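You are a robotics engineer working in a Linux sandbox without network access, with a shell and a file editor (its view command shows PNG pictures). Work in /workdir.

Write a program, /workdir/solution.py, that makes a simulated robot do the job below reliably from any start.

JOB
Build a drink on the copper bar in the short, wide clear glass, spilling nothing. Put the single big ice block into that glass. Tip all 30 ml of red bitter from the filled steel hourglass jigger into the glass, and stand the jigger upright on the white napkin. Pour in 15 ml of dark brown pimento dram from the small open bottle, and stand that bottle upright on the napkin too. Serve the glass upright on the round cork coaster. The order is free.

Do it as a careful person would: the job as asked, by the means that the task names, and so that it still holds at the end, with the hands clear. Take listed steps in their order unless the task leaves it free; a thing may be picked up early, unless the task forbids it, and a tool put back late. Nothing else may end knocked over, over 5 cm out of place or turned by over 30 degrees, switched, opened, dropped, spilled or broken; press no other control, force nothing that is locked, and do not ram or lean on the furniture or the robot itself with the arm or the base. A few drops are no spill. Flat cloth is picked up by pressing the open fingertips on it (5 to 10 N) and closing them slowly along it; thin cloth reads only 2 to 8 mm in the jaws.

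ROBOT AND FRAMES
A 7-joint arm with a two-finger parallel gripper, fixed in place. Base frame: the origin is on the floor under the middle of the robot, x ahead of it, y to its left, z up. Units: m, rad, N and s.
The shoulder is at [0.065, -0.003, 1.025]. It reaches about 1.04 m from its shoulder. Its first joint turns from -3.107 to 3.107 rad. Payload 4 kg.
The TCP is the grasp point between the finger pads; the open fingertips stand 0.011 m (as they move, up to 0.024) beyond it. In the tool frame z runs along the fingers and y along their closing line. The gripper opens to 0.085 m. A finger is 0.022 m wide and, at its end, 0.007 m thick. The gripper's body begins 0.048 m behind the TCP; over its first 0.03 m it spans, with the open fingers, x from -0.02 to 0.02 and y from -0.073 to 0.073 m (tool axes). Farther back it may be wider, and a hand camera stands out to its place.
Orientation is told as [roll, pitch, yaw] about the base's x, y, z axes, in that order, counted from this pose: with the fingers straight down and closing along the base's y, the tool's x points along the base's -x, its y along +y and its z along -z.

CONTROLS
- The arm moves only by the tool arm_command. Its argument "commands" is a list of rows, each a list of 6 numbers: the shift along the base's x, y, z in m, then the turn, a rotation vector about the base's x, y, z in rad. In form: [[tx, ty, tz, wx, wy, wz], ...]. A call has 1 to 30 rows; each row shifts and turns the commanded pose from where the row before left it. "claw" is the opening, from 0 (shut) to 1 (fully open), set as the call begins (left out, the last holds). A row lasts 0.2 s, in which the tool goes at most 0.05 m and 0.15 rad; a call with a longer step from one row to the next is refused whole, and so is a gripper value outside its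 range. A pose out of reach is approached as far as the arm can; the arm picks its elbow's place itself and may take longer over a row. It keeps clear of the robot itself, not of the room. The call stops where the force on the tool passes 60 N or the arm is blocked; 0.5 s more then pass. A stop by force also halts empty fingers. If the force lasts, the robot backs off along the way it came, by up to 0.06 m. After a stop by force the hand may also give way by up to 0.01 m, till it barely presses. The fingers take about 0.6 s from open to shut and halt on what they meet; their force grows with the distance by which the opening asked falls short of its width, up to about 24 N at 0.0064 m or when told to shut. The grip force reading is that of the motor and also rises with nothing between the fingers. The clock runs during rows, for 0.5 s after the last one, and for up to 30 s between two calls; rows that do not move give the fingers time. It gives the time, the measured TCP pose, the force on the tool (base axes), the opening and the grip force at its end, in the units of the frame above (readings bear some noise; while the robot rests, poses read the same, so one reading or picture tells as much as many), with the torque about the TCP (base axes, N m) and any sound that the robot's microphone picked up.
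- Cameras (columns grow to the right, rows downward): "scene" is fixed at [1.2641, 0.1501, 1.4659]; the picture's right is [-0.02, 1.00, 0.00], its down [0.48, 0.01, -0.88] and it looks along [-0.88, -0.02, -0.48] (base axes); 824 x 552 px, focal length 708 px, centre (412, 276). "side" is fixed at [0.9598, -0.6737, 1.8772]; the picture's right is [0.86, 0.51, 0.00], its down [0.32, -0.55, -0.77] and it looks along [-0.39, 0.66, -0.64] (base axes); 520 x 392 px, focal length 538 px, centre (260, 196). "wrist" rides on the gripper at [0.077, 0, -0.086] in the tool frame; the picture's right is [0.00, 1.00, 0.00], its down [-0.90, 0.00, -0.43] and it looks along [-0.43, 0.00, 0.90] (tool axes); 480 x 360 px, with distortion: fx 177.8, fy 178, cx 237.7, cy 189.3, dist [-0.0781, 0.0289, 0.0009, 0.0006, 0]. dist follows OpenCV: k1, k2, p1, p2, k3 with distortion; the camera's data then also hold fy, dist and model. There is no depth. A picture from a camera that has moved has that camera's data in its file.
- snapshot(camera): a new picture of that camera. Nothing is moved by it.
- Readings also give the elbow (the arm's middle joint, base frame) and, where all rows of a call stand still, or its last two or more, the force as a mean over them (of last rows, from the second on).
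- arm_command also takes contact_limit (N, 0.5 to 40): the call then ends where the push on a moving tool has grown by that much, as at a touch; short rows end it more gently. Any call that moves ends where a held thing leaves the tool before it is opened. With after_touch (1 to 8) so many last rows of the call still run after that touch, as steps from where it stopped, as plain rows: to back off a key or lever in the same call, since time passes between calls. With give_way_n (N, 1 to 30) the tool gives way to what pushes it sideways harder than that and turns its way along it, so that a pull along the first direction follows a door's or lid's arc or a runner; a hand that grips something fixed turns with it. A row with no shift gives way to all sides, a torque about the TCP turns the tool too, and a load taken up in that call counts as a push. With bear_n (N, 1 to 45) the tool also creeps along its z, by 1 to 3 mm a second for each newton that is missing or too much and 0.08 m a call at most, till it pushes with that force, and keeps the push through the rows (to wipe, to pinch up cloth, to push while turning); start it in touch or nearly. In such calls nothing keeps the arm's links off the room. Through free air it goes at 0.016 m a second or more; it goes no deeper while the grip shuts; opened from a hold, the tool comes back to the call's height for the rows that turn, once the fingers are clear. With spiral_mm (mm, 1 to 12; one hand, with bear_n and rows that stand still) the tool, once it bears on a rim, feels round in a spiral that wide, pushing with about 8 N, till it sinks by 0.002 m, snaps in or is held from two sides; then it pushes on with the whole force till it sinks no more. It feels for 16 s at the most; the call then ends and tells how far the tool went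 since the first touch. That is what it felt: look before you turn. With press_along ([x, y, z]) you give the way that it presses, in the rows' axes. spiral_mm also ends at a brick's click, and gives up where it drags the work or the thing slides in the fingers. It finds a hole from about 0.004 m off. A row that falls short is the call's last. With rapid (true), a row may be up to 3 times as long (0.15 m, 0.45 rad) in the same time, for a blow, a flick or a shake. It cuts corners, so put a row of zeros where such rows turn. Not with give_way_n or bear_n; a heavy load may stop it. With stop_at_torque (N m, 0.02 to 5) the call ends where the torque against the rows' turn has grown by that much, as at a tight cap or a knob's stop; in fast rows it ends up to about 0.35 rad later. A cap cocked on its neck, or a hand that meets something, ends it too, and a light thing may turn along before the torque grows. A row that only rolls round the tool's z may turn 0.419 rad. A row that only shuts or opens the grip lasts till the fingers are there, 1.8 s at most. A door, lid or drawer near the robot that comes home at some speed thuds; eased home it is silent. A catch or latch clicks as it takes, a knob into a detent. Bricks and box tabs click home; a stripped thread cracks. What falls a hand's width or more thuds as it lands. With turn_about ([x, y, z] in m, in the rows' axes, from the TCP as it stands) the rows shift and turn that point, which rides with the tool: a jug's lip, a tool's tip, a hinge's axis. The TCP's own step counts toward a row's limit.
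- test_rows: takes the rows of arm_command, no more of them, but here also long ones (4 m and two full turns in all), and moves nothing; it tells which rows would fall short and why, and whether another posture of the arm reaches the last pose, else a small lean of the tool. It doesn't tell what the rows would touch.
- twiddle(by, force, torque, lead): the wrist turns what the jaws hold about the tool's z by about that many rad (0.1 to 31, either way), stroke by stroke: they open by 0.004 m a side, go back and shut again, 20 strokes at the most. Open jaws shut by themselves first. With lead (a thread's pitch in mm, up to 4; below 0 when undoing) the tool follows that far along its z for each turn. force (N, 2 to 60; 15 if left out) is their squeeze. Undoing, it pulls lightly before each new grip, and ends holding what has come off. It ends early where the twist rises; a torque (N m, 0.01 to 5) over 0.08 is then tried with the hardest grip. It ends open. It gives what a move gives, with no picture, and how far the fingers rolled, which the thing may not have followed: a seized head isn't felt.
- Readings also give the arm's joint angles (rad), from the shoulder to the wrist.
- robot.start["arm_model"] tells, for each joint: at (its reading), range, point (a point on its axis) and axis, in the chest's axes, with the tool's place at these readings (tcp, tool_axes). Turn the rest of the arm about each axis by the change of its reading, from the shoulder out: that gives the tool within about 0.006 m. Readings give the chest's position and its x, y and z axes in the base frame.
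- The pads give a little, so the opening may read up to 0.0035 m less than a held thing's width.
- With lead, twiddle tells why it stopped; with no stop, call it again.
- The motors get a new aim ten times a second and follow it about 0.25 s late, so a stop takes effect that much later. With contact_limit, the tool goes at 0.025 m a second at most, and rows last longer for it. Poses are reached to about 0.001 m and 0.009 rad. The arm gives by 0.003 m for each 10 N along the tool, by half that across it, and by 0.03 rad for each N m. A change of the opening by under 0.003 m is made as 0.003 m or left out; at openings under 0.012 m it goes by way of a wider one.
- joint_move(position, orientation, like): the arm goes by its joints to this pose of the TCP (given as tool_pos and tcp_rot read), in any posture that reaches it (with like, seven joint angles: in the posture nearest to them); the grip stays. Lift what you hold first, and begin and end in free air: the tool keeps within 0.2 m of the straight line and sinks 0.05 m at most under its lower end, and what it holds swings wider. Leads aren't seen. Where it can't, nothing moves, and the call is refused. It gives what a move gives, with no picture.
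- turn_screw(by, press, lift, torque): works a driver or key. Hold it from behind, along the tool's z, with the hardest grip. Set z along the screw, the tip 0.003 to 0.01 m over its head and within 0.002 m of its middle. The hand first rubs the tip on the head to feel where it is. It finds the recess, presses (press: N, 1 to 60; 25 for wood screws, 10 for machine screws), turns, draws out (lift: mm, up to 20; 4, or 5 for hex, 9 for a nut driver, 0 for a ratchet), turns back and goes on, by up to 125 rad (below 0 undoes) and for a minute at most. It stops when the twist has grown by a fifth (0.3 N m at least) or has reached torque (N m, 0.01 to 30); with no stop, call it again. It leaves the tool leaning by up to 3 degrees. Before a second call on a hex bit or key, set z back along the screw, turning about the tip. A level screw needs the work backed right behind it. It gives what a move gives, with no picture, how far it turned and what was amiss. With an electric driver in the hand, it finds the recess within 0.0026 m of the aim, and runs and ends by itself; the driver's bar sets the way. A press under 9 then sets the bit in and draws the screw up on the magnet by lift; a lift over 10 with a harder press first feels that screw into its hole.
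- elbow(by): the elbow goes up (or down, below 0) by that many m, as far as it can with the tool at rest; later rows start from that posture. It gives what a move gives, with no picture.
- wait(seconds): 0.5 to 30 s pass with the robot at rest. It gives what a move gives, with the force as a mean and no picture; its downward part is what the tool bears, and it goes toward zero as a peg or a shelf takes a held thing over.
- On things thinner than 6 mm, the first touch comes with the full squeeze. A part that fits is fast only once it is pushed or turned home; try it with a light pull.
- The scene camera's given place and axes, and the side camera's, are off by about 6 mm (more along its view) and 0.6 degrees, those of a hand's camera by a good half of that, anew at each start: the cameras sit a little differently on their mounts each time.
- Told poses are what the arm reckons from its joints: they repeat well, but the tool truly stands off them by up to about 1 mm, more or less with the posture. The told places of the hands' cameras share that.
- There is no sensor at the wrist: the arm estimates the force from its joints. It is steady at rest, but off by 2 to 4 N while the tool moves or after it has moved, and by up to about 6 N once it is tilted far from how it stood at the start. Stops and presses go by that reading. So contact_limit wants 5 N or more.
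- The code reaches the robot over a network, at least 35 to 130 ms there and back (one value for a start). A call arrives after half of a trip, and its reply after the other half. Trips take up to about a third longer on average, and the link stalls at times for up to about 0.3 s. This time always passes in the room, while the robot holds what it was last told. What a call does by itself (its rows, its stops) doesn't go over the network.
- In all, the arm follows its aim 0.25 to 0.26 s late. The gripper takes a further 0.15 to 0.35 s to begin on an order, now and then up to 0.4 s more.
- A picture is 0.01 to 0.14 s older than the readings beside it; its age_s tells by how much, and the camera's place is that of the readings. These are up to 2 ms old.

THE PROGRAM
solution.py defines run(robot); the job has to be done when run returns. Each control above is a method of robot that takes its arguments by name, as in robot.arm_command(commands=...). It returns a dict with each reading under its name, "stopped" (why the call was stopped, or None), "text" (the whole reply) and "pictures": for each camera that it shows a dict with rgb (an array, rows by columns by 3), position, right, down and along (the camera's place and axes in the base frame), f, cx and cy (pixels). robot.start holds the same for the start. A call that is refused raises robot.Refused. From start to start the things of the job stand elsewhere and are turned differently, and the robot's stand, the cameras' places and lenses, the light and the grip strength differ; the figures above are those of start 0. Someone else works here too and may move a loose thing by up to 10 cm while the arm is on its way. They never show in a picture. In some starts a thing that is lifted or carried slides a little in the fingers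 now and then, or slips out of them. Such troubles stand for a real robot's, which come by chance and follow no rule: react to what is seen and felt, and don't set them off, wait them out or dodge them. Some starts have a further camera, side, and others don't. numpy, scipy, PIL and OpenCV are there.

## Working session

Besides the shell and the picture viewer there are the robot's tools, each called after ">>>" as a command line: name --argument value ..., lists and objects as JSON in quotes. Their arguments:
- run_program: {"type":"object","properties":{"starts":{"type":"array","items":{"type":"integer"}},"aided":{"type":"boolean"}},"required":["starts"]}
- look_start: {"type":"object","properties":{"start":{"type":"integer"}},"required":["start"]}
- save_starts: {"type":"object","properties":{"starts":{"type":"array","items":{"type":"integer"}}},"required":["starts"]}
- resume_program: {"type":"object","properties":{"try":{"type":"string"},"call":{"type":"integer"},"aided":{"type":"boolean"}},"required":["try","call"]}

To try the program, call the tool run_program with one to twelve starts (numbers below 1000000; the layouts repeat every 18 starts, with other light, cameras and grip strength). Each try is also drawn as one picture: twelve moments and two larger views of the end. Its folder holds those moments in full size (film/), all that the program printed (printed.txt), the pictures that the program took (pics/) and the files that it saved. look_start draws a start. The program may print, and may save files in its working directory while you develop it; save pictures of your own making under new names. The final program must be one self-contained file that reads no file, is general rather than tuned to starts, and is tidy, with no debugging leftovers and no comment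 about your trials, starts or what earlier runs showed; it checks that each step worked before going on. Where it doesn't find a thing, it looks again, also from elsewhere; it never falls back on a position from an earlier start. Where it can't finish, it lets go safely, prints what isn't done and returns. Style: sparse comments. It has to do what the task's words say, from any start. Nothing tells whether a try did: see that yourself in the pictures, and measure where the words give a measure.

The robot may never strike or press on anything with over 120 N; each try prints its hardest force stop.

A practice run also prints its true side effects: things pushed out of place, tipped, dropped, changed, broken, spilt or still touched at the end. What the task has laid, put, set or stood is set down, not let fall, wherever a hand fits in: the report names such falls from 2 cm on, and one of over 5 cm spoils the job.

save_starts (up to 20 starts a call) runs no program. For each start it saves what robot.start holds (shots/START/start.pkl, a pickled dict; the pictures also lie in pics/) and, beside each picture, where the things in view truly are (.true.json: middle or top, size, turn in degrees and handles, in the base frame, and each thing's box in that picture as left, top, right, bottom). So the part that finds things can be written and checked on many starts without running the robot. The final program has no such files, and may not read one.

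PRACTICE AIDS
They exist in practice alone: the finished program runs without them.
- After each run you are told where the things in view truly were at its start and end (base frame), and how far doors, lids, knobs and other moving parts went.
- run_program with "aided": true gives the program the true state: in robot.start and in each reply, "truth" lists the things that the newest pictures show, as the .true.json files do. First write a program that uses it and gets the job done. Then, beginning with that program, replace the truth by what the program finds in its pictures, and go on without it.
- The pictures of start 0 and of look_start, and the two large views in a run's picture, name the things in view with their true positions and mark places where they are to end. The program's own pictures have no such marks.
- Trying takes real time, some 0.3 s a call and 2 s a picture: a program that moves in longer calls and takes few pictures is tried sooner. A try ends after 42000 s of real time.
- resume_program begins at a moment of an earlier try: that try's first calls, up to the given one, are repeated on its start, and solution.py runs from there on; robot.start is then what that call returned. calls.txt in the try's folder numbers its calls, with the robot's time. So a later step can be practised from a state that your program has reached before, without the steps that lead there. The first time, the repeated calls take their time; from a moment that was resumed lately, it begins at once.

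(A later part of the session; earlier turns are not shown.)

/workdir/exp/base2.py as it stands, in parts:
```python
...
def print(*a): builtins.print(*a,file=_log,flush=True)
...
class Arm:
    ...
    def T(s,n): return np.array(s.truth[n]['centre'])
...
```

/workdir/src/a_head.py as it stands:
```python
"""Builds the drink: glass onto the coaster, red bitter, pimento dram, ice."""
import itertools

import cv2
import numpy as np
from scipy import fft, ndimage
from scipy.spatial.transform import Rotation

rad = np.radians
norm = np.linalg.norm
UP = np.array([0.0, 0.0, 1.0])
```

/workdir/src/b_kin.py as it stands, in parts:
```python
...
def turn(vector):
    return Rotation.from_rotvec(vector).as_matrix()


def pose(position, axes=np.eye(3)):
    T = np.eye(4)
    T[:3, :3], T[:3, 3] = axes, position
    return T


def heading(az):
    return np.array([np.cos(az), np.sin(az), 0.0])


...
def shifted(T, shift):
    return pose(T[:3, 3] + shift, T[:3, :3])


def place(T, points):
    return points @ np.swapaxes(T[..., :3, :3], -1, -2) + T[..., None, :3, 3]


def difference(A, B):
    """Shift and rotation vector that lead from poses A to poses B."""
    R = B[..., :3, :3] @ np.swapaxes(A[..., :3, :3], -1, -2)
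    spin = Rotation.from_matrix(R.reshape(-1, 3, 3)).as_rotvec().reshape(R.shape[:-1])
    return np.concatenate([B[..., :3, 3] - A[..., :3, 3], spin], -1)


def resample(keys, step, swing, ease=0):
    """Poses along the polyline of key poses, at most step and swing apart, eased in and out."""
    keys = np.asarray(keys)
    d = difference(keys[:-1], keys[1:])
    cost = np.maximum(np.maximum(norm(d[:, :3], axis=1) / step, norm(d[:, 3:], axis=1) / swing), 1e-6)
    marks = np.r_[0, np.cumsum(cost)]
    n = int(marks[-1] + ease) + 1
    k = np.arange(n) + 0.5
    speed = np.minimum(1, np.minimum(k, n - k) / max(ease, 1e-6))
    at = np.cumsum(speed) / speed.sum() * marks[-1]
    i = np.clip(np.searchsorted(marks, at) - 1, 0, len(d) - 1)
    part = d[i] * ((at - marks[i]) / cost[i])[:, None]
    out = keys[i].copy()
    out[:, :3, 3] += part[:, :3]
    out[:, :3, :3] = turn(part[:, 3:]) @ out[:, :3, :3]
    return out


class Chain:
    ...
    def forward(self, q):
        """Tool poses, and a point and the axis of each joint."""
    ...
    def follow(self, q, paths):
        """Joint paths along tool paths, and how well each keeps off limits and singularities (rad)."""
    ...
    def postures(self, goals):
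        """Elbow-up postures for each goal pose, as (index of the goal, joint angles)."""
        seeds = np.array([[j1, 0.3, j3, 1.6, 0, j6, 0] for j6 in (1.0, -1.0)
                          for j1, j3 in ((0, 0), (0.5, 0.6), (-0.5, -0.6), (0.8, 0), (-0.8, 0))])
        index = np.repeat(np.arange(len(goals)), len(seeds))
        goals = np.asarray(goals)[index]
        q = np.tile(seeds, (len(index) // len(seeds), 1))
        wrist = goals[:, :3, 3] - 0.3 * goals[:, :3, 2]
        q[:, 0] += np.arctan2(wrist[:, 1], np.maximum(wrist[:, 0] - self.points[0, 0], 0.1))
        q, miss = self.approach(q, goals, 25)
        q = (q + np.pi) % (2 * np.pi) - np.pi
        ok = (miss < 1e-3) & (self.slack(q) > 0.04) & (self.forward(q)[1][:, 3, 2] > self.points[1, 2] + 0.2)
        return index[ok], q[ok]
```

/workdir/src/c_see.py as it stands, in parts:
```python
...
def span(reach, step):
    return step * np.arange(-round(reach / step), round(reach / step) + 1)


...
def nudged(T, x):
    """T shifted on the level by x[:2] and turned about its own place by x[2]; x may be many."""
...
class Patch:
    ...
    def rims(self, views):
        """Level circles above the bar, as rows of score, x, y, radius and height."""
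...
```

```bash
cd /workdir && cat > src/d_plan.py <<'E'
# ---------------------------------------------------------------- planning

OPEN = 0.085
CARRY = 0.045
CLEAR = 0.225
COLUMN = [0.06, 0.0, 0.06, 1.1]

# keys: tool poses. load: spheres of a held thing. spare, spare_load: what hand and load may come near.
Leg = namedtuple("Leg", "keys opening load spare spare_load", defaults=(None, (), ()))
Route = namedtuple("Route", "cost hold legs first last")


@functools.lru_cache(None)
def hand_spheres(opening):
    """The gripper, its cameras and the wrist in the tool frame, as rows of x, y, z and radius."""
    y, ahead = opening / 2, 0.013 * (1 - (opening / OPEN) ** 2)
    side = np.array([(x, y + 0.004, z + ahead, 0.007) for x in (-0.005, 0.005) for z in (0.005, -0.008, -0.021)] + [
        (0, y + 0.008, ahead - 0.04, 0.016), (0, 0.035 + 0.48 * y, -0.065, 0.018), (0, 0.033 + 0.45 * y, -0.09, 0.018),
        (0, 0.014, -0.07, 0.022), (-0.043, 0.008, -0.095, 0.018), (-0.043, 0.008, -0.112, 0.018),
        (0.065, 0.028, -0.155, 0.02)])
    middle = [(0.082, 0, -0.097, 0.019), (0.06, 0, -0.11, 0.018), (0.065, 0, -0.155, 0.02), (0, 0, -0.11, 0.038)]
    wrist = [(0, 0, z, 0.046) for z in (-0.16, -0.2, -0.24, -0.28, -0.32)]
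    return np.concatenate([side, side * [1, -1, 1, 1], middle, wrist])


def girth(thing):
    return thing.profile * [1, 1.35 if thing.square else 1]


def load_spheres(thing, hold, sag=0.025):
    """A held thing in the tool frame, with room below it in case it slides."""
    profile, around = girth(thing), np.exp(2j * np.pi * np.arange(8) / 8)
    rows = [(c.real, c.imag, z, 0.007) for z in (0.007 - sag, 0.007, thing.height - 0.007)
            for c in around * (np.interp(z, *profile.T) - 0.006)]
    rows += [(0, 0, z, np.interp(z, *profile.T)) for z in np.arange(profile[0, 1], thing.height - profile[-1, 1], 0.025)]
    rows = np.array(rows)
    return np.c_[place(np.linalg.inv(hold), rows[:, :3]), rows[:, 3]]


def gap(centres, radii, posts):
    """Least distance from spheres to upright cylinders, given as rows of x, y, radius and top."""
    centres, posts = centres.astype(np.float32)[..., None], posts.astype(np.float32)
    side = np.sqrt((centres[..., 0, :] - posts[:, 0]) ** 2 + (centres[..., 1, :] - posts[:, 1]) ** 2) - posts[:, 2]
    over = centres[..., 2, :] - posts[:, 3]
    apart = np.sqrt(np.maximum(side, 0) ** 2 + np.maximum(over, 0) ** 2) + np.minimum(np.maximum(side, over), 0)
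    return (apart.min(-1) - radii).min(-1)


def risk(clearance):
    return np.where(clearance > 0.001, np.exp(-np.maximum(clearance, 0) / 0.01), np.inf)


def clutter_posts(rims):
    """Cylinders round what the rims belong to; a small rim high over a wide one is a bottle's cap."""
    posts = []
    for score, x, y, radius, height in rims:
        below = (np.hypot(*(rims[:, 1:3] - [x, y]).T) < 0.012) & (rims[:, 0] > 0.16) & (rims[:, 4] < 0.2) & (rims[:, 3] > 0.025)
        if score > 0.2 or height > 0.22 and radius < 0.025 and below.any():
            posts.append([x, y, max(radius + 0.002, 0.044 * (height > 0.15)), BAR + height + (0.05 if height > 0.22 else 0.005)])
    return np.array(posts).reshape(-1, 4)


def pouring(thing, hold, glass, az, roll, tilt, back, stay, floor):
    """Tool pose with the thing tilted towards az and its lip just over the glass; roll turns it about its axis."""
    height, lip = thing.profile[-1]
    back += max(0, stay - height * np.sin(min(tilt, np.pi / 2)) - lip * np.cos(min(tilt, np.pi / 2)))
    z = np.linspace(0, height, 60)
    r = np.interp(z, *thing.profile.T) - lip
    ahead = (z - height) * np.sin(tilt) + r * np.cos(tilt) - back
    above = (z - height) * np.cos(tilt) - r * np.sin(tilt)
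    over_rim = glass.at[2, 3] + glass.height + 0.007 - above - 3 * np.maximum(0, -glass.radius - 0.007 - ahead)
    level = max(over_rim.max(), BAR + floor - above.min())
    axes = turn(az * UP) @ turn([0, tilt, 0])
    return pose(np.r_[glass.xy, level] - heading(az) * back - axes @ [lip, 0, height], axes @ turn(roll * UP)) @ hold


class Planner:
    """Chooses among ways of moving by their clearance and by the arm's freedom along them."""

    def __init__(self, chain, things):
        self.chain, self.things = chain, things
        self.clutter = np.zeros((0, 4))

    def posts(self, spare=()):
        rows = [self.clutter, [COLUMN]]
        for thing in self.things:
            if thing not in spare and thing.at is not None and thing.height > 0.02:
                z, r = girth(thing).T
                rows.append(np.c_[np.tile(thing.xy, (len(z) - 1, 1)), np.maximum(r[1:], r[:-1]), z[1:] + thing.at[2, 3]])
        return np.concatenate(rows)

    def hand_gap(self, path, opening, spare=()):
        hand = hand_spheres(round(opening, 3))
        centres = place(path, hand[:, :3])
        return min(gap(centres, hand[:, 3], self.posts(spare)).min(), 2 * ((centres[..., 2] - hand[:, 3]).min() - BAR))

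    def forearm_gap(self, Q):
        points = self.chain.forward(Q.reshape(-1, 7))[1]
        centres = np.stack([points[:, 5] + part * (points[:, 3] - points[:, 5]) for part in (0.17, 0.34)], 1)
        return gap(centres, 0.05, self.posts()).reshape(Q.shape[:-1]).min(-1)

    def risk(self, legs):
        total = 0
        for leg in legs:
            path = np.concatenate([leg.keys[:1], resample(leg.keys, 0.015, 0.1)])
            clearance = self.hand_gap(path, leg.opening, leg.spare)
            if leg.load is not None and clearance > 0:
                posts = self.posts(leg.spare + leg.spare_load)
                clearance = min(clearance, gap(place(path, leg.load[:, :3]), leg.load[:, 3], posts).min())
            total += risk(clearance)
            if np.isinf(total):
                break
        return float(total)

    def safest(self, options, count):
        """The best few of (cost, legs), with their risk added to the cost."""
        best = []
        for cost, legs in sorted(options, key=lambda option: option[0]):
            if len(best) == count and cost >= best[-1][0]:
                break
            best = sorted(best + [(cost + self.risk(legs), legs)], key=lambda option: option[0])[:count]
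        return [option for option in best if np.isfinite(option[0])]

    def ways_up(self, T, opening):
        """Key poses that lift the empty hand clear of everything on the bar, with their costs."""
        hand, ways = hand_spheres(round(opening, 3)), []
        outward = np.arctan2(T[1, 3], T[0, 3] - COLUMN[0])
        for cost, lean, pull in ((0, 0, 0), (0.03, 22, 0.0), (0.05, 0, 0.08), (0.06, 22, 0.08)):
            top = pose(T[:3, 3] - pull * heading(outward), turn(rad(lean) * heading(outward - np.pi / 2)) @ T[:3, :3])
            rise = max(0.02, BAR + CLEAR - (place(top, hand[:, :3])[:, 2] - hand[:, 3]).min())
            ways.append((cost, [T, shifted(T, 0.02 * UP), shifted(top, rise * UP)]))
        return ways

    def carries(self, thing, hold, opening, start, goal):
        """The best ways to take an upright thing from one tool pose to another, low and round things if it can."""
        def raised(T, height):
            return shifted(T, max(0, BAR + height - (T @ np.linalg.inv(hold))[2, 3]) * UP)

        load, options = load_spheres(thing, hold), []
        aside = np.cross(UP, goal[:3, 3] - start[:3, 3])
        halfway = resample([start, goal], 9, 9, parts=2)[0]
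        for first, then in ((CARRY, CARRY), (CARRY, 0.125), (0.125, 0.125), (CARRY, 0.185), (0.185, 0.185), (0.24, 0.24)):
            for bulge in span(0.15, 0.05):
                middle = raised(shifted(halfway, bulge * aside / (norm(aside) + 1e-6)), then)
                keys = [start, raised(start, first), middle, raised(goal, then), goal]
                options.append((0.3 * first + 0.6 * then + 0.3 * abs(bulge), [Leg(keys, opening, load, (thing,))]))
        swing = 0.03 * norm(difference(start, goal)[3:])
        return [(cost + swing, legs) for cost, legs in self.safest(options, 2)]

    def followed(self, trials, keep):
        """Of routes with further legs, those that the arm can follow, the best first."""
        if not trials:
            return []
        paths = [resample([key for leg in legs for key in leg.keys], 0.04, 0.15) for _, legs in trials]
        Q, freedom = self.chain.follow(np.array([route.last for route, _ in trials]), paths)
        extra = np.where(freedom > 0.03, 0.6 * np.exp(-np.abs(freedom) / 0.07), np.inf) + risk(self.forearm_gap(Q))
        routes = [route._replace(cost=route.cost + more, legs=route.legs + legs, last=q[-1])
                  for (route, legs), more, q in zip(trials, extra, Q) if np.isfinite(more)]
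        return sorted(routes, key=lambda route: route.cost)[:keep]

    def onward(self, routes, stages, keep):
        """The best route after all stages; a stage gives (cost, legs) for a hold and the pose reached."""
        for stage in stages:
            options, trials = {}, []
            for route in routes:
                tool = route.legs[-1].keys[-1]
                key = tool.tobytes() + route.hold.tobytes()
                if key not in options:
                    options[key] = stage(route.hold, tool, keep)
                trials += [(route._replace(cost=route.cost + cost), legs) for cost, legs in options[key]]
            routes = self.followed(trials, keep)
        return routes[0] if routes else None

    def pick_up(self, thing, grips, opening, stages, q):
        """A route that starts high up, with a leg down to the thing and one that puts the fingers round it."""
        options = []
        for cost, hold, yaw, reach in grips:
            grasp = nudged(thing.at, [0, 0, yaw])[0] @ hold
            before = shifted(grasp, -reach * grasp[:3, 2])
            options += [(cost + more, [Leg(keys[::-1], opening), Leg([before, grasp], opening, None, (thing,))], hold)
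                        for more, keys in self.ways_up(before, opening)]
        options = [(cost + self.risk(legs), legs, hold) for cost, legs, hold in options]
        options = [option for option in options if np.isfinite(option[0])]
        if not options:
            return None
        trials = []
        for i, first in zip(*self.chain.postures([legs[0].keys[0] for _, legs, _ in options])):
            cost, legs, hold = options[i]
            trials.append((Route(cost + 0.01 * np.abs(first - q).max() + 0.3 * (first[5] < 0), hold, [], first, first), legs))
        routes = self.followed(trials, len(trials))
        for keep in (10, 40):
            varied, counts = [], Counter()
            for route in routes:
                grasp = route.legs[-1].keys[-1].tobytes()
                counts[grasp] += 1
                varied += [route] * (counts[grasp] <= 2)
            best = self.onward(varied[:keep], stages, keep)
            if best:
                return best
        return None

    def joint_gap(self, a, b, opening):
        Q = np.linspace(a, b, 25)
        return min(self.hand_gap(self.chain.forward(Q)[0], opening), self.forearm_gap(Q))


E
python - <<'E'
s=open('/workdir/src/b_kin.py').read()
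s=s.replace("def resample(keys, step, swing, ease=0):","def resample(keys, step, swing, ease=0, parts=1):").replace("n = int(marks[-1] + ease) + 1","n = int(marks[-1] + ease) + parts")
s=s.replace("for j1, j3 in ((0, 0), (0.5, 0.6), (-0.5, -0.6), (0.8, 0), (-0.8, 0))])","for j1, j3 in ((0, 0), (0.5, 0.6), (-0.5, -0.6), (0.8, 0), (-0.8, 0))])")
open('/workdir/src/b_kin.py','w').write(s)
s=open('/workdir/src/a_head.py').read()
s=s.replace("import itertools\n","import functools\nfrom collections import Counter, namedtuple\n").replace("red bitter, pimento dram, ice","pimento dram, red bitter, ice")
open('/workdir/src/a_head.py','w').write(s)
E
grep -h -A3 -i "left the tool" -r runs/*/log.txt runs/*/printed.txt runs/*/calls.txt | head -12; python - <<'E'
import pickle
D=pickle.load(open('/workdir/runs/017_start72/out.pkl','rb')); print(D[3]['read'])
E
grep -h "stopped\|Stopped" -r runs/01[0-6]*/log.txt runs/00*/printed.txt | cut -c1-420 | tail -6
```

```text
 t 108.2 [ 0.489 -0.182  1.129] err [-0.3  0.4 -7.8 -0.2  0.7  1.6] F [1.8, 1.2, 2.3] w 0.0684 2.6 q [ 0.54  0.51  0.47  1.64  0.97  1.47 -2.08] ['stopped in row 7: the held thing left the tool; the commanded pose is now the measured one']
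{'name': 'pimento dram bottle', 'centre': [0.485, -0.187, 1.04], 'size': [0.082, 0.082, 0.19], 'yaw': 36.0, 'tilt': 0, 'foot_top_z': [0.945, 1.135]}
 t 113.1 [0.506 0.076 1.132] err [-0.2  0.3  2.4  0.7 -3.8 -1. ] F [1.3, 2.2, 5.7] w 0.026 24.0 q [ 0.83  0.45  0.25  1.36  0.71  1.66 -1.95] []
 t 116.4 [0.518 0.074 1.104] err [  24.6  -50.4   62.2 -412.7 -138.8    4.5] F [1.3, -0.1, -1.1] w 0.0272 22.3 q [ 0.68  0.39  0.22  1.36  0.52  1.52 -1.84] ['stops so far: 1', 'stopped in row 14: the arm was blocked; the commanded pose is now the measured one']
--
 t 13.8 p [0.5015 0.046  1.0799] err [-18.5  26.   -0.1] [3.0024 1.9964 1.997 ] F [-1.0, 1.8, -1.4] T [-0.36, -0.04, 0.02] w 0.0508 2.5 q [0.408, 0.328, 0.447, 1.377, -0.14, 1.468, 1.602] stopped in row 7: the held thing left the tool; the commanded pose is now the measured one ['stopped in row 7: the held thing left the tool; the commanded pose is now the measured one']
 t 15.2 p [0.5199 0.0203 1.0247] err [-0.1  0.3 -0.3] [ 3.0088  3.9934 -0.006 ] F [0.0, -0.3, 1.1] T [0.02, 0.0, -0.02] w 0.0 19.2 q [0.335, 0.394, 0.436, 1.461, -0.168, 1.325, 1.684]  []
 t 17.4 p [0.5197 0.0204 0.9996] err [-0.3  0.4 -0.4] [-6.0035 -4.9957  3.03  ] F [1.1, 0.1, 1.3] T [0.17, 0.15, 0.02] w 0.0 19.4 q [0.339, 0.407, 0.429, 1.525, -0.166, 1.239, 1.681]  []
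 t 19.8 p [0.5198 0.0204 1.0001] err [0.1 0.  0.5] [0. 0. 0.] F [1.61, -0.23, 1.24] T [0.17, 0.22, 0.0] w 0.0852 0.0 q [0.339, 0.407, 0.428, 1.525, -0.164, 1.241, 1.681]  []
{'stopped': None, 't': 8.3, 'tool_pos': [0.4212, 0.1622, 1.0051], 'tcp_rot': [0.002, 0.002, -0.782], 'force': [2.2, -2.0, 0.2], 'mean force': [2.26, -2.16, 0.24], 'wrist_torque': [0.3, 0.27, -0.08], 'width': 0.0752, 'gripper_force': 43.7, 'joint angles': [0.478, 0.248, 0.079, 1.707, -0.023, 1.185, 1.967], 'elbow': [0.1551, 0.0431, 1.4328], "joints allow a turn about the tool's z of": [6.109, -1.222], 'chest position': [0.0, 0.0, 1.0248], 'chest axes': [[1.0, 0.0, 0.0], [0.0, 1.0, 0.0], [0.0, 0.0, 1.0]]}
taken ['stopped', 'text', 'taken', 'truth', 'pictures']
['stopped', 'text', 't', 'tool_pos', 'tcp_rot', 'force', 'mean force', 'wrist_torque', 'width', 'gripper_force', 'joint angles', 'elbow', "joints allow a turn about the tool's z of", 'chest position', 'chest axes', 'truth', 'pictures'] []
taken ['stopped', 'text', 'taken', 'truth', 'pictures']
{'stopped': None, 'text': 'every row is in reach', 'every row is in reach': '', 'truth': [{'name': 'ice block', 'centre': [0.704, 0.167, 0.976], 'size': [0.046, 0.046, 0.062], 'yaw': -93.0, 'tilt': 0, 'foot_top_z': [0.945, 1.007]}, {'name': 'rocks glass', 'top': [0.421, 0.162, 0.957], 'size': [0.052, 0.052], 'yaw': 90.0}, {'name': 'jigger', 'centre': [0.375, 0.298, 1.006], 'size': [0.041, 0.04, 0.123], 'yaw': 153.0, 
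 t 13.8 p [0.5015 0.046  1.0799] err [-18.5  26.   -0.1] [3.0024 1.9964 1.997 ] F [-1.0, 1.8, -1.4] T [-0.36, -0.04, 0.02] w 0.0508 2.5 q [0.408, 0.328, 0.447, 1.377, -0.14, 1.468, 1.602] stopped in row 7: the held thing left the tool; the commanded pose is now the measured one ['stopped in row 7: the held thing left the tool; the commanded pose is now the measured one']
 t 80.3 p [0.6466 0.4771 1.0025] err [-0.4  0.1 11.5] [1.7856 2.9426 1.3101] F [0.1, -0.8, 0.9] T [-0.16, 0.05, 0.15] w 0.0228 24.2 q [3.054, -0.939, 2.046, 1.496, 1.086, 0.29, -0.262] stopped in row 7: the force on the tool changed by as much as was asked; the commanded pose now lies on the row's line, as far along as the tool got ["stopped in row 7: the force on the tool changed by as much as was asked; the command
```

```bash
cd /workdir && ls && ls src exp && cat src/a_head.py src/b_kin.py && cat mk.sh
```

```text
__pycache__
cal.pkl
clutter.pkl
dev.py
exp
k1.py
k2.py
lib.py
mk.sh
mounts.pkl
o.txt
p1.py
p2.py
p3.py
p4.py
p5.py
p6.py
p6v.py
pics
rings.pkl
runs
shots
solution.py
src
start0
t1.py
t2.py
t3.py
t4.py
tools.py
v
exp:
base.py
base2.py
e1.py
e10.py
e11.py
e12.py
e13.py
e2.py
e3.py
e4.py
e5.py
e6.py
e7.py
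e8.py
e9.py

src:
a_head.py
b_kin.py
c_see.py
d_plan.py
"""Builds the drink: glass onto the coaster, pimento dram, red bitter, ice."""
import functools
from collections import Counter, namedtuple

import cv2
import numpy as np
from scipy import fft, ndimage
from scipy.spatial.transform import Rotation

rad = np.radians
norm = np.linalg.norm
UP = np.array([0.0, 0.0, 1.0])


# ---------------------------------------------------------------- poses and kinematics

def turn(vector):
    return Rotation.from_rotvec(vector).as_matrix()


def pose(position, axes=np.eye(3)):
    T = np.eye(4)
    T[:3, :3], T[:3, 3] = axes, position
    return T


def heading(az):
    return np.array([np.cos(az), np.sin(az), 0.0])


def aim(az, pitch):
    """Tool axes with the fingers pitched up from straight down towards az, the camera on top."""
    return turn(az * UP) @ turn([0, -pitch, 0]) @ np.diag([1.0, -1.0, -1.0])


def shifted(T, shift):
    return pose(T[:3, 3] + shift, T[:3, :3])


def place(T, points):
    return points @ np.swapaxes(T[..., :3, :3], -1, -2) + T[..., None, :3, 3]


def difference(A, B):
    """Shift and rotation vector that lead from poses A to poses B."""
    R = B[..., :3, :3] @ np.swapaxes(A[..., :3, :3], -1, -2)
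    spin = Rotation.from_matrix(R.reshape(-1, 3, 3)).as_rotvec().reshape(R.shape[:-1])
    return np.concatenate([B[..., :3, 3] - A[..., :3, 3], spin], -1)


def resample(keys, step, swing, ease=0, parts=1):
    """Poses along the polyline of key poses, at most step and swing apart, eased in and out."""
    keys = np.asarray(keys)
    d = difference(keys[:-1], keys[1:])
    cost = np.maximum(np.maximum(norm(d[:, :3], axis=1) / step, norm(d[:, 3:], axis=1) / swing), 1e-6)
    marks = np.r_[0, np.cumsum(cost)]
    n = int(marks[-1] + ease) + parts
    k = np.arange(n) + 0.5
    speed = np.minimum(1, np.minimum(k, n - k) / max(ease, 1e-6))
    at = np.cumsum(speed) / speed.sum() * marks[-1]
    i = np.clip(np.searchsorted(marks, at) - 1, 0, len(d) - 1)
    part = d[i] * ((at - marks[i]) / cost[i])[:, None]
    out = keys[i].copy()
    out[:, :3, 3] += part[:, :3]
    out[:, :3, :3] = turn(part[:, 3:]) @ out[:, :3, :3]
    return out


class Chain:
    """The arm's kinematics, for many postures at once."""

    def __init__(self, start):
        model, chest = start["arm_model"], np.array(start["chest position"])
        self.zero, self.limits = np.array(model["at"]), np.array(model["range"])
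        self.points = np.array(model["point"]) + chest
        self.axes = np.array(model["axis"]) / norm(model["axis"], axis=1)[:, None]
        self.tool = pose(model["tcp"] + chest, Rotation.from_matrix(np.array(model["tool_axes"]).T).as_matrix())
        self.skew = np.cross(np.eye(3), self.axes[:, None, :])

    def forward(self, q):
        """Tool poses, and a point and the axis of each joint."""
        n = len(q)
        R, t = np.broadcast_to(np.eye(3), (n, 3, 3)), np.zeros((n, 3))
        points, axes = np.empty((n, 7, 3)), np.empty((n, 7, 3))
        for i, K in enumerate(self.skew):
            points[:, i], axes[:, i] = R @ self.points[i] + t, R @ self.axes[i]
            a = (q[:, i] - self.zero[i])[:, None, None]
            R = R @ (np.eye(3) + np.sin(a) * K + (1 - np.cos(a)) * (K @ K))
            t = points[:, i] - R @ self.points[i]
        T = np.zeros((n, 4, 4))
        T[:, :3, :3], T[:, :3, 3], T[:, 3, 3] = R, t, 1
        return T @ self.tool, points, axes

    def approach(self, q, goals, steps):
        """Least joint motion towards the goals, as the arm itself chooses it; also what is left over."""
        for _ in range(steps):
            T, points, axes = self.forward(q)
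            miss = difference(T, goals)
            J = np.concatenate([np.cross(axes, T[:, None, :3, 3] - points), axes], -1)
            dq = (J @ np.linalg.solve(np.swapaxes(J, 1, 2) @ J + 1e-5 * np.eye(6), miss[..., None]))[..., 0]
            q = q + dq / np.maximum(1, np.abs(dq).max(1, keepdims=True) / 0.5)
        return q, np.abs(miss).max(1)

    def slack(self, q):
        return np.minimum(q - self.limits[:, 0], self.limits[:, 1] - q).min(-1)

    def follow(self, q, paths):
        """Joint paths along tool paths, and how well each keeps off limits and singularities (rad)."""
        n = max(len(p) for p in paths)
        goals = np.array([np.concatenate([p, np.repeat(p[-1:], n - len(p), 0)]) for p in paths])
        Q, good = [], np.full(len(q), np.inf)
        for k in range(n):
            new, miss = self.approach(q, goals[:, k], 3)
            jump = np.abs(new - q).max(1)
            good = np.minimum(good, np.where(miss < 2e-3, np.minimum(self.slack(new), 0.55 - jump), -1))
            q = new
            Q.append(q)
        return np.stack(Q, 1), good

    def postures(self, goals):
        """Elbow-up postures for each goal pose, as (index of the goal, joint angles)."""
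        seeds = np.array([[j1, 0.3, j3, 1.6, 0, j6, 0] for j6 in (1.0, -1.0)
                          for j1, j3 in ((0, 0), (0.5, 0.6), (-0.5, -0.6), (0.8, 0), (-0.8, 0))])
        index = np.repeat(np.arange(len(goals)), len(seeds))
        goals = np.asarray(goals)[index]
        q = np.tile(seeds, (len(index) // len(seeds), 1))
        wrist = goals[:, :3, 3] - 0.3 * goals[:, :3, 2]
        q[:, 0] += np.arctan2(wrist[:, 1], np.maximum(wrist[:, 0] - self.points[0, 0], 0.1))
        q, miss = self.approach(q, goals, 25)
        q = (q + np.pi) % (2 * np.pi) - np.pi
        ok = (miss < 1e-3) & (self.slack(q) > 0.04) & (self.forward(q)[1][:, 3, 2] > self.points[1, 2] + 0.2)
        return index[ok], q[ok]


#!/bin/bash
cat src/a_head.py src/b_kin.py exp/base2.py exp/$1.py > solution.py
```

```bash
cd /workdir && cat src/c_see.py
```

```text
# ---------------------------------------------------------------- pictures

BAR = 0.945
CELL = 0.0025


def sample(image, uv):
    flat = np.clip(uv, -99, 9999).astype(np.float32).reshape(-1, uv.shape[-2], 2)
    parts = [cv2.remap(image, flat[i:i + 30000], None, cv2.INTER_LINEAR) for i in range(0, len(flat), 30000)]
    return np.concatenate(parts).reshape(uv.shape[:-1] + image.shape[2:])


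def lattice(*axes):
    return np.stack(np.meshgrid(*axes, indexing="ij"), -1).reshape(-1, len(axes))


def span(reach, step):
    return step * np.arange(-round(reach / step), round(reach / step) + 1)


def mounted(change):
    return pose(change[:3], turn(change[3:6]))


class Lens:
    """The wrist camera: its optics and its place on the tool."""

    def __init__(self, picture, tool):
        self.K = np.array([[picture["f"], 0, picture["cx"] - 0.5],
                           [0, picture.get("fy", picture["f"]), picture["cy"] - 0.5], [0, 0, 1]])
        self.dist = np.array(picture.get("dist", np.zeros(5)), float)
        axes = np.array([picture["right"], picture["down"], picture["along"]]).T
        self.mount = np.linalg.inv(tool) @ pose(picture["position"], Rotation.from_matrix(axes).as_matrix())
        rows, columns = picture["rgb"].shape[:2]
        pixels = lattice(np.arange(rows), np.arange(columns))[:, None, ::-1].astype(np.float32)
        flat = cv2.undistortPointsIter(pixels, self.K, self.dist, None, None, (3, 30, 1e-6))
        self.rays = np.dstack([flat.reshape(rows, columns, 2), np.ones((rows, columns))])

    def pixels(self, points):
        x, y = np.moveaxis(points[..., :2] / np.maximum(points[..., 2:], 1e-3), -1, 0)
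        k1, k2, p1, p2, k3 = self.dist
        r = x * x + y * y
        gain = 1 + r * (k1 + r * (k2 + r * k3))
        bent = [x * gain + 2 * p1 * x * y + p2 * (r + 2 * x * x), y * gain + p1 * (r + 2 * y * y) + 2 * p2 * x * y]
        return np.stack(bent, -1) * np.diag(self.K)[:2] + self.K[:2, 2]

    def past_hand(self, opening):
        """Mask of the pixels that the gripper leaves free."""
        rays, eye = self.rays @ self.mount[:3, :3].T, self.mount[:3, 3]
        free = np.ones(rays.shape[:2], bool)
        for x in np.linspace(-0.014, 0.016, 7):
            hit = eye + rays * (x - eye[0]) / np.minimum(rays[..., :1], -1e-6)
            out, z = np.abs(hit[..., 1]) - opening / 2, hit[..., 2]
            finger = (out > np.minimum(0, z + 0.022) - 0.004) & (out < 0.014 - np.minimum(0, z + 0.012))
            free &= ~(finger & (z < 0.016 + 0.15 * (0.085 - opening)) | (z < -0.045))
        free[:3] = False
        return ndimage.binary_erosion(free, iterations=2)


class View:
    """A wrist picture, with the direction of its edges and of its thin dark lines as doubled angles."""

    def __init__(self, lens, rgb, tool, opening):
        self.lens, self.rgb, self.tool = lens, rgb, tool
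        self.free = lens.past_hand(opening).astype(np.float32)
        self.fields = {}

    @property
    def camera(self):
        return self.tool @ self.lens.mount

    def project(self, points):
        camera = self.camera
        return self.lens.pixels((points - camera[:3, 3]) @ camera[:3, :3])

    def tone(self):
        return np.log(self.rgb + np.float32(20))

    def field(self, lines):
        if (lines, False) not in self.fields:
            if lines:
                grey = self.tone().mean(-1)
                xx, yy, xy = (ndimage.gaussian_filter(grey, 1.1, order) for order in ((0, 2), (2, 0), (1, 1)))
                across = xx - yy + 2j * xy
                depth = np.clip(xx + yy, 0, np.abs(across))
                across *= depth ** 2 / (depth ** 2 + 0.012 ** 2) / (np.abs(across) + 1e-9)
            else:
                slope = (cv2.Sobel(self.tone(), -1, 1, 0) + 1j * cv2.Sobel(self.tone(), -1, 0, 1)) / 8
                power = ndimage.gaussian_filter((np.abs(slope) ** 2).mean(-1), 0.7)
                across = ndimage.gaussian_filter((slope ** 2).mean(-1), 0.7) / (power + 0.035 ** 2)
            self.fields[lines, False] = np.dstack([-across.real, -across.imag, np.ones_like(self.free)]) * self.free[..., None]
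        return self.fields[lines, False]

    def level_field(self, lines):
        """The field in the directions of a level plane, weighted in favour of steep sight."""
        if (lines, True) not in self.fields:
            field, rays = self.field(lines), self.lens.rays @ self.camera[:3, :3].T
            del self.fields[lines, False]
            ground = (rays[..., 0] + 1j * rays[..., 1]) / np.maximum(-rays[..., 2], 1e-3)
            along = np.sqrt(field[..., 0] + 1j * field[..., 1])
            level = np.gradient(ground, axis=1) * along.real + np.gradient(ground, axis=0) * along.imag
            weight = field[..., 2] * (np.abs(ground) < 2) / (1 + np.abs(ground) ** 2)
            level = (level * np.abs(along) / (np.abs(level) + 1e-12)) ** 2 * weight
            self.fields[lines, True] = np.dstack([level.real, level.imag, weight]).astype(np.float32)
        return self.fields[lines, True]

    def on_plane(self, image, corner, shape, z):
        camera = self.camera
        x, y, z = np.r_[corner, z] - camera[:3, 3]
        to_camera = camera[:3, :3].T @ [[0, CELL, x], [CELL, 0, y], [0, 0, min(z, -0.01)]]
        maps = cv2.initUndistortRectifyMap(self.lens.K, self.lens.dist, np.linalg.inv(to_camera), np.eye(3),
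                                           shape[::-1], cv2.CV_32FC1)
        return cv2.remap(image, *maps, cv2.INTER_LINEAR)

    def colour(self, points):
        """Median colour at those of the points that are in sight, or None."""
        uv = self.project(points)
        seen = sample(self.free, uv) > 0.99
        return np.median(sample(self.rgb, uv)[seen], 0) if seen.mean() > 0.5 else None


class Thing:
    """A thing of the job: radius over height (half the side, if square) and the pose of its foot."""

    def __init__(self, name, profile, rim=None, square=False, lines=False, sides=False):
        self.name, self.profile = name, np.array(profile) / 1000
        self.height, self.radius = self.profile[-1, 0], self.profile[:, 1].max()
        self.rim = rim / 1000 if rim else self.profile[-1, 1]
        self.square, self.lines, self.sides = square, lines, sides
        self.at = None

    @property
    def xy(self):
        return self.at[:2, 3]

    def top_edge(self, count=48):
        """Points of the top's outline and their tangents, as complex numbers."""
        if not self.square:
            out = np.exp(2j * np.pi * np.arange(count) / count)
            return out * self.rim, out * 1j
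        out = np.repeat([1, 1j, -1, -1j], count // 4)
        return out * self.rim * (1 + 1j * np.tile(np.linspace(-0.75, 0.75, count // 4), 4)), out * 1j

    def outline(self, poses, eye, sides):
        """Points and tangents of the top's edge, and of the silhouette, for each of the poses."""
        top, along = self.top_edge()
        points = np.tile(np.c_[top.real, top.imag, np.full(len(top), self.height)], (len(poses), 1, 1))
        tangents = np.tile(np.c_[along.real, along.imag, np.zeros(len(top))], (len(poses), 1, 1))
        if sides and self.sides:
            eye = place(np.linalg.inv(poses), eye[None])
            z = np.linspace(0.3, 0.98, 36) * self.height
            r = np.interp(z, *self.profile.T)
            facing = (r + np.gradient(r, z) * (eye[..., 2] - z)) / norm(eye[..., :2], axis=-1)
            for side in (1, -1):
                a = np.arctan2(eye[..., 1], eye[..., 0]) + side * np.arccos(np.clip(facing, -0.95, 0.95))
                flank = np.stack([r * np.cos(a), r * np.sin(a), z + 0 * a], -1)
                points = np.concatenate([points, flank], 1)
                tangents = np.concatenate([tangents, np.gradient(flank, axis=1)], 1)
        return place(poses, points), tangents @ np.swapaxes(poses[:, :3, :3], 1, 2)


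def drawn(view, thing, poses, sides):
    """Pixels of the thing's outline in a view, and its unit directions as complex numbers."""
    points, tangents = thing.outline(poses, view.camera[:3, 3], sides)
    uv = view.project(points)
    along = (view.project(points + 1e-3 * tangents) - uv) @ [1, 1j]
    return uv, along / (np.abs(along) + 1e-12)


def agreement(view, thing, poses, sides=False):
    """For each pose, how well the picture's edges run along the thing's outline, and the part in sight."""
    uv, along = drawn(view, thing, poses, sides)
    found = sample(view.field(thing.lines), uv)
    seen = found[..., 2].mean(1)
    fit = ((found[..., 0] - 1j * found[..., 1]) * along ** 2).real.mean(1)
    return fit / np.maximum(seen, 0.4), seen


def edges_near(view, thing, uv, along, reach):
    """The strongest edge across each point of an outline, and whether there is one."""
    steps = span(reach + 1.5, 0.5)
    across = np.stack([-along.imag, along.real], -1)
    scan = uv[:, None] + steps[:, None] * across[:, None]
    tone = sample(view.tone(), scan)
    if thing.lines:
        strength = 3 * ndimage.gaussian_filter(tone.mean(-1), (0.8, 1.8), (0, 2), mode="nearest")
    else:
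        strength = norm(ndimage.gaussian_filter(tone, (0.5, 1.2, 0), (0, 1, 0), mode="nearest"), axis=-1)
    k = np.argmax((strength * np.exp(-0.5 * (steps / reach) ** 2))[:, 2:-2], 1) + 2
    before, peak, after = (strength[np.arange(len(k)), k + i] for i in (-1, 0, 1))
    good = (peak >= np.maximum(np.maximum(before, after), 0.02)) & (sample(view.free, scan).min(1) > 0.99)
    offset = steps[k] + (before - after) / np.minimum(before + after - 2 * peak, -1e-9) / 4 * good
    return uv + offset[:, None] * across, across * good[:, None]


def settle(sights, draw, spread, reaches):
    """Parameters, about zero within spread, for which the drawn outlines lie on the pictures' edges."""
    x = np.zeros(len(spread))
    for reach in reaches:
        found = [edges_near(view, thing, uv[0], along[0], reach) for (view, thing), (uv, along) in zip(sights, draw(x))]
        edge, across = (np.concatenate(part) for part in zip(*found))

        def miss(x):
            return ((np.concatenate([uv[0] for uv, _ in draw(x)]) - edge) * across).sum(1)

        base = miss(x)
        J = np.array([(miss(x + 0.01 * step) - base) / 0.01 for step in np.diag(spread)]).T
        step = np.zeros(len(x))
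        for scale in np.linspace(reach, 0.6, 8):
            weight = 0.7 / (1 + ((base + J @ step) / scale) ** 2)
            step = -np.linalg.solve(J.T * weight @ J + np.eye(len(x)), J.T * weight @ base + x / spread)
        x = x + step * spread
    return x


def nudged(T, x):
    """T shifted on the level by x[:2] and turned about its own place by x[2]; x may be many."""
    x = np.atleast_2d(x)
    out = np.tile(T, (len(x), 1, 1))
    out[:, :2, 3] += x[:, :2]
    out[:, :3, :3] = turn(x[:, 2:3] * UP) @ T[:3, :3]
    return out


def refined(views, thing, at, sides=False):
    def draw(x):
        return [drawn(view, thing, nudged(at, x), sides) for view in views]

    return nudged(at, settle([(view, thing) for view in views], draw, np.array([0.01, 0.01, 0.2]), (3, 2)))[0]


def calibrate(lens, views, things):
    """Corrects the camera's mount so that flat things lie at one place in all views."""
    mount = lens.mount
    sights = [(view, thing) for thing in things for view in views
              if agreement(view, thing, thing.at[None])[1][0] > 0.5 and norm(thing.xy - view.camera[:2, 3]) < 0.5]
    rims = [thing.rim for thing in things]

    def draw(x):
        lens.mount = mount @ mounted(x)
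        own = dict(zip(things, x[6:].reshape(-1, 4)))
        for thing, rim in zip(things, rims):
            thing.rim = rim + own[thing][3]
        return [drawn(view, thing, nudged(thing.at, own[thing]), False) for view, thing in sights]

    x = settle(sights, draw, np.r_[[0.004] * 3, [0.005] * 3, [0.01, 0.01, 0.2, 0.001] * len(things)], (6, 4, 2, 2))
    draw(x)
    for thing, own in zip(things, x[6:].reshape(-1, 4)):
        thing.at = nudged(thing.at, own)[0]


class Patch:
    """A rectangle of the bar, in which level outlines are sought in many views at once."""

    def __init__(self, low, high):
        self.corner = np.array(low)
        self.shape = tuple(fft.next_fast_len(int(n)) for n in (np.array(high) - low) / CELL)

    def spectrum(self, views, z, lines=False, doubt=1.5):
        total = sum(view.on_plane(view.level_field(lines), self.corner, self.shape, z) for view in views)
        return fft.fft2((total[..., 0] + 1j * total[..., 1]) / (total[..., 2] + doubt))

    def stencil(self, points, tangents):
        fx, fy = (-2j * np.pi * fft.fftfreq(n, CELL)[:, None] for n in self.shape)
        kernel = (np.exp(-fx * points.real) * np.conj(tangents) ** 2) @ np.exp(-fy * points.imag).T
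        return (kernel / len(points)).astype(np.complex64)

    def peaks(self, score, least):
        """Local maxima over the patch and any axes before it, the best first."""
        index = np.argwhere((score == ndimage.maximum_filter(score, 9)) & (score > least))
        index = index[np.argsort(-score[tuple(index.T)])]
        return [(tuple(i), self.corner + CELL * i[-2:]) for i in index]

    def candidates(self, views, thing, foot, doubt=1.5):
        """Likely poses of a thing that stands at the height foot, with their scores, the best first."""
        spectrum = self.spectrum(views, foot + thing.height, thing.lines, doubt)
        yaws = rad(np.arange(0, 90, 2 if thing.rim > 0.05 else 6)) if thing.square else [0]
        points, tangents = thing.top_edge(96)
        scores = np.array([fft.ifft2(spectrum * self.stencil(points * spin, tangents * spin)).real
                           for spin in np.exp(1j * np.array(yaws))])
        best, yaw = scores.max(0), scores.argmax(0)
        return [(best[i], pose(np.r_[xy, foot], turn(yaws[yaw[i]] * UP))) for i, xy in self.peaks(best, 0.08)[:8]]

    def rims(self, views):
        """Level circles above the bar, as rows of score, x, y, radius and height."""
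        heights, radii = np.arange(0.03, 0.35, 0.006), np.r_[0.012:0.052:0.002, 0.052:0.096:0.003]
        out = np.exp(2j * np.pi * np.arange(96) / 96)
        stencils = [self.stencil(out * r, out * 1j) * np.float32(min(1, r / 0.03) ** 0.3) for r in radii]
        best, size = [], []
        for h in heights:
            spectrum = self.spectrum(views, BAR + h, doubt=2.5)
            scores = np.array([fft.ifft2(spectrum * s).real for s in stencils[:len(radii) if h < 0.11 else 20]])
            best.append(scores.max(0))
            size.append(scores.argmax(0).astype(np.uint8))
        best, size = np.array(best), np.array(size)
        return np.array([[best[i], *xy, radii[size[i]], heights[i[0]]] for i, xy in self.peaks(best, 0.1)])
```

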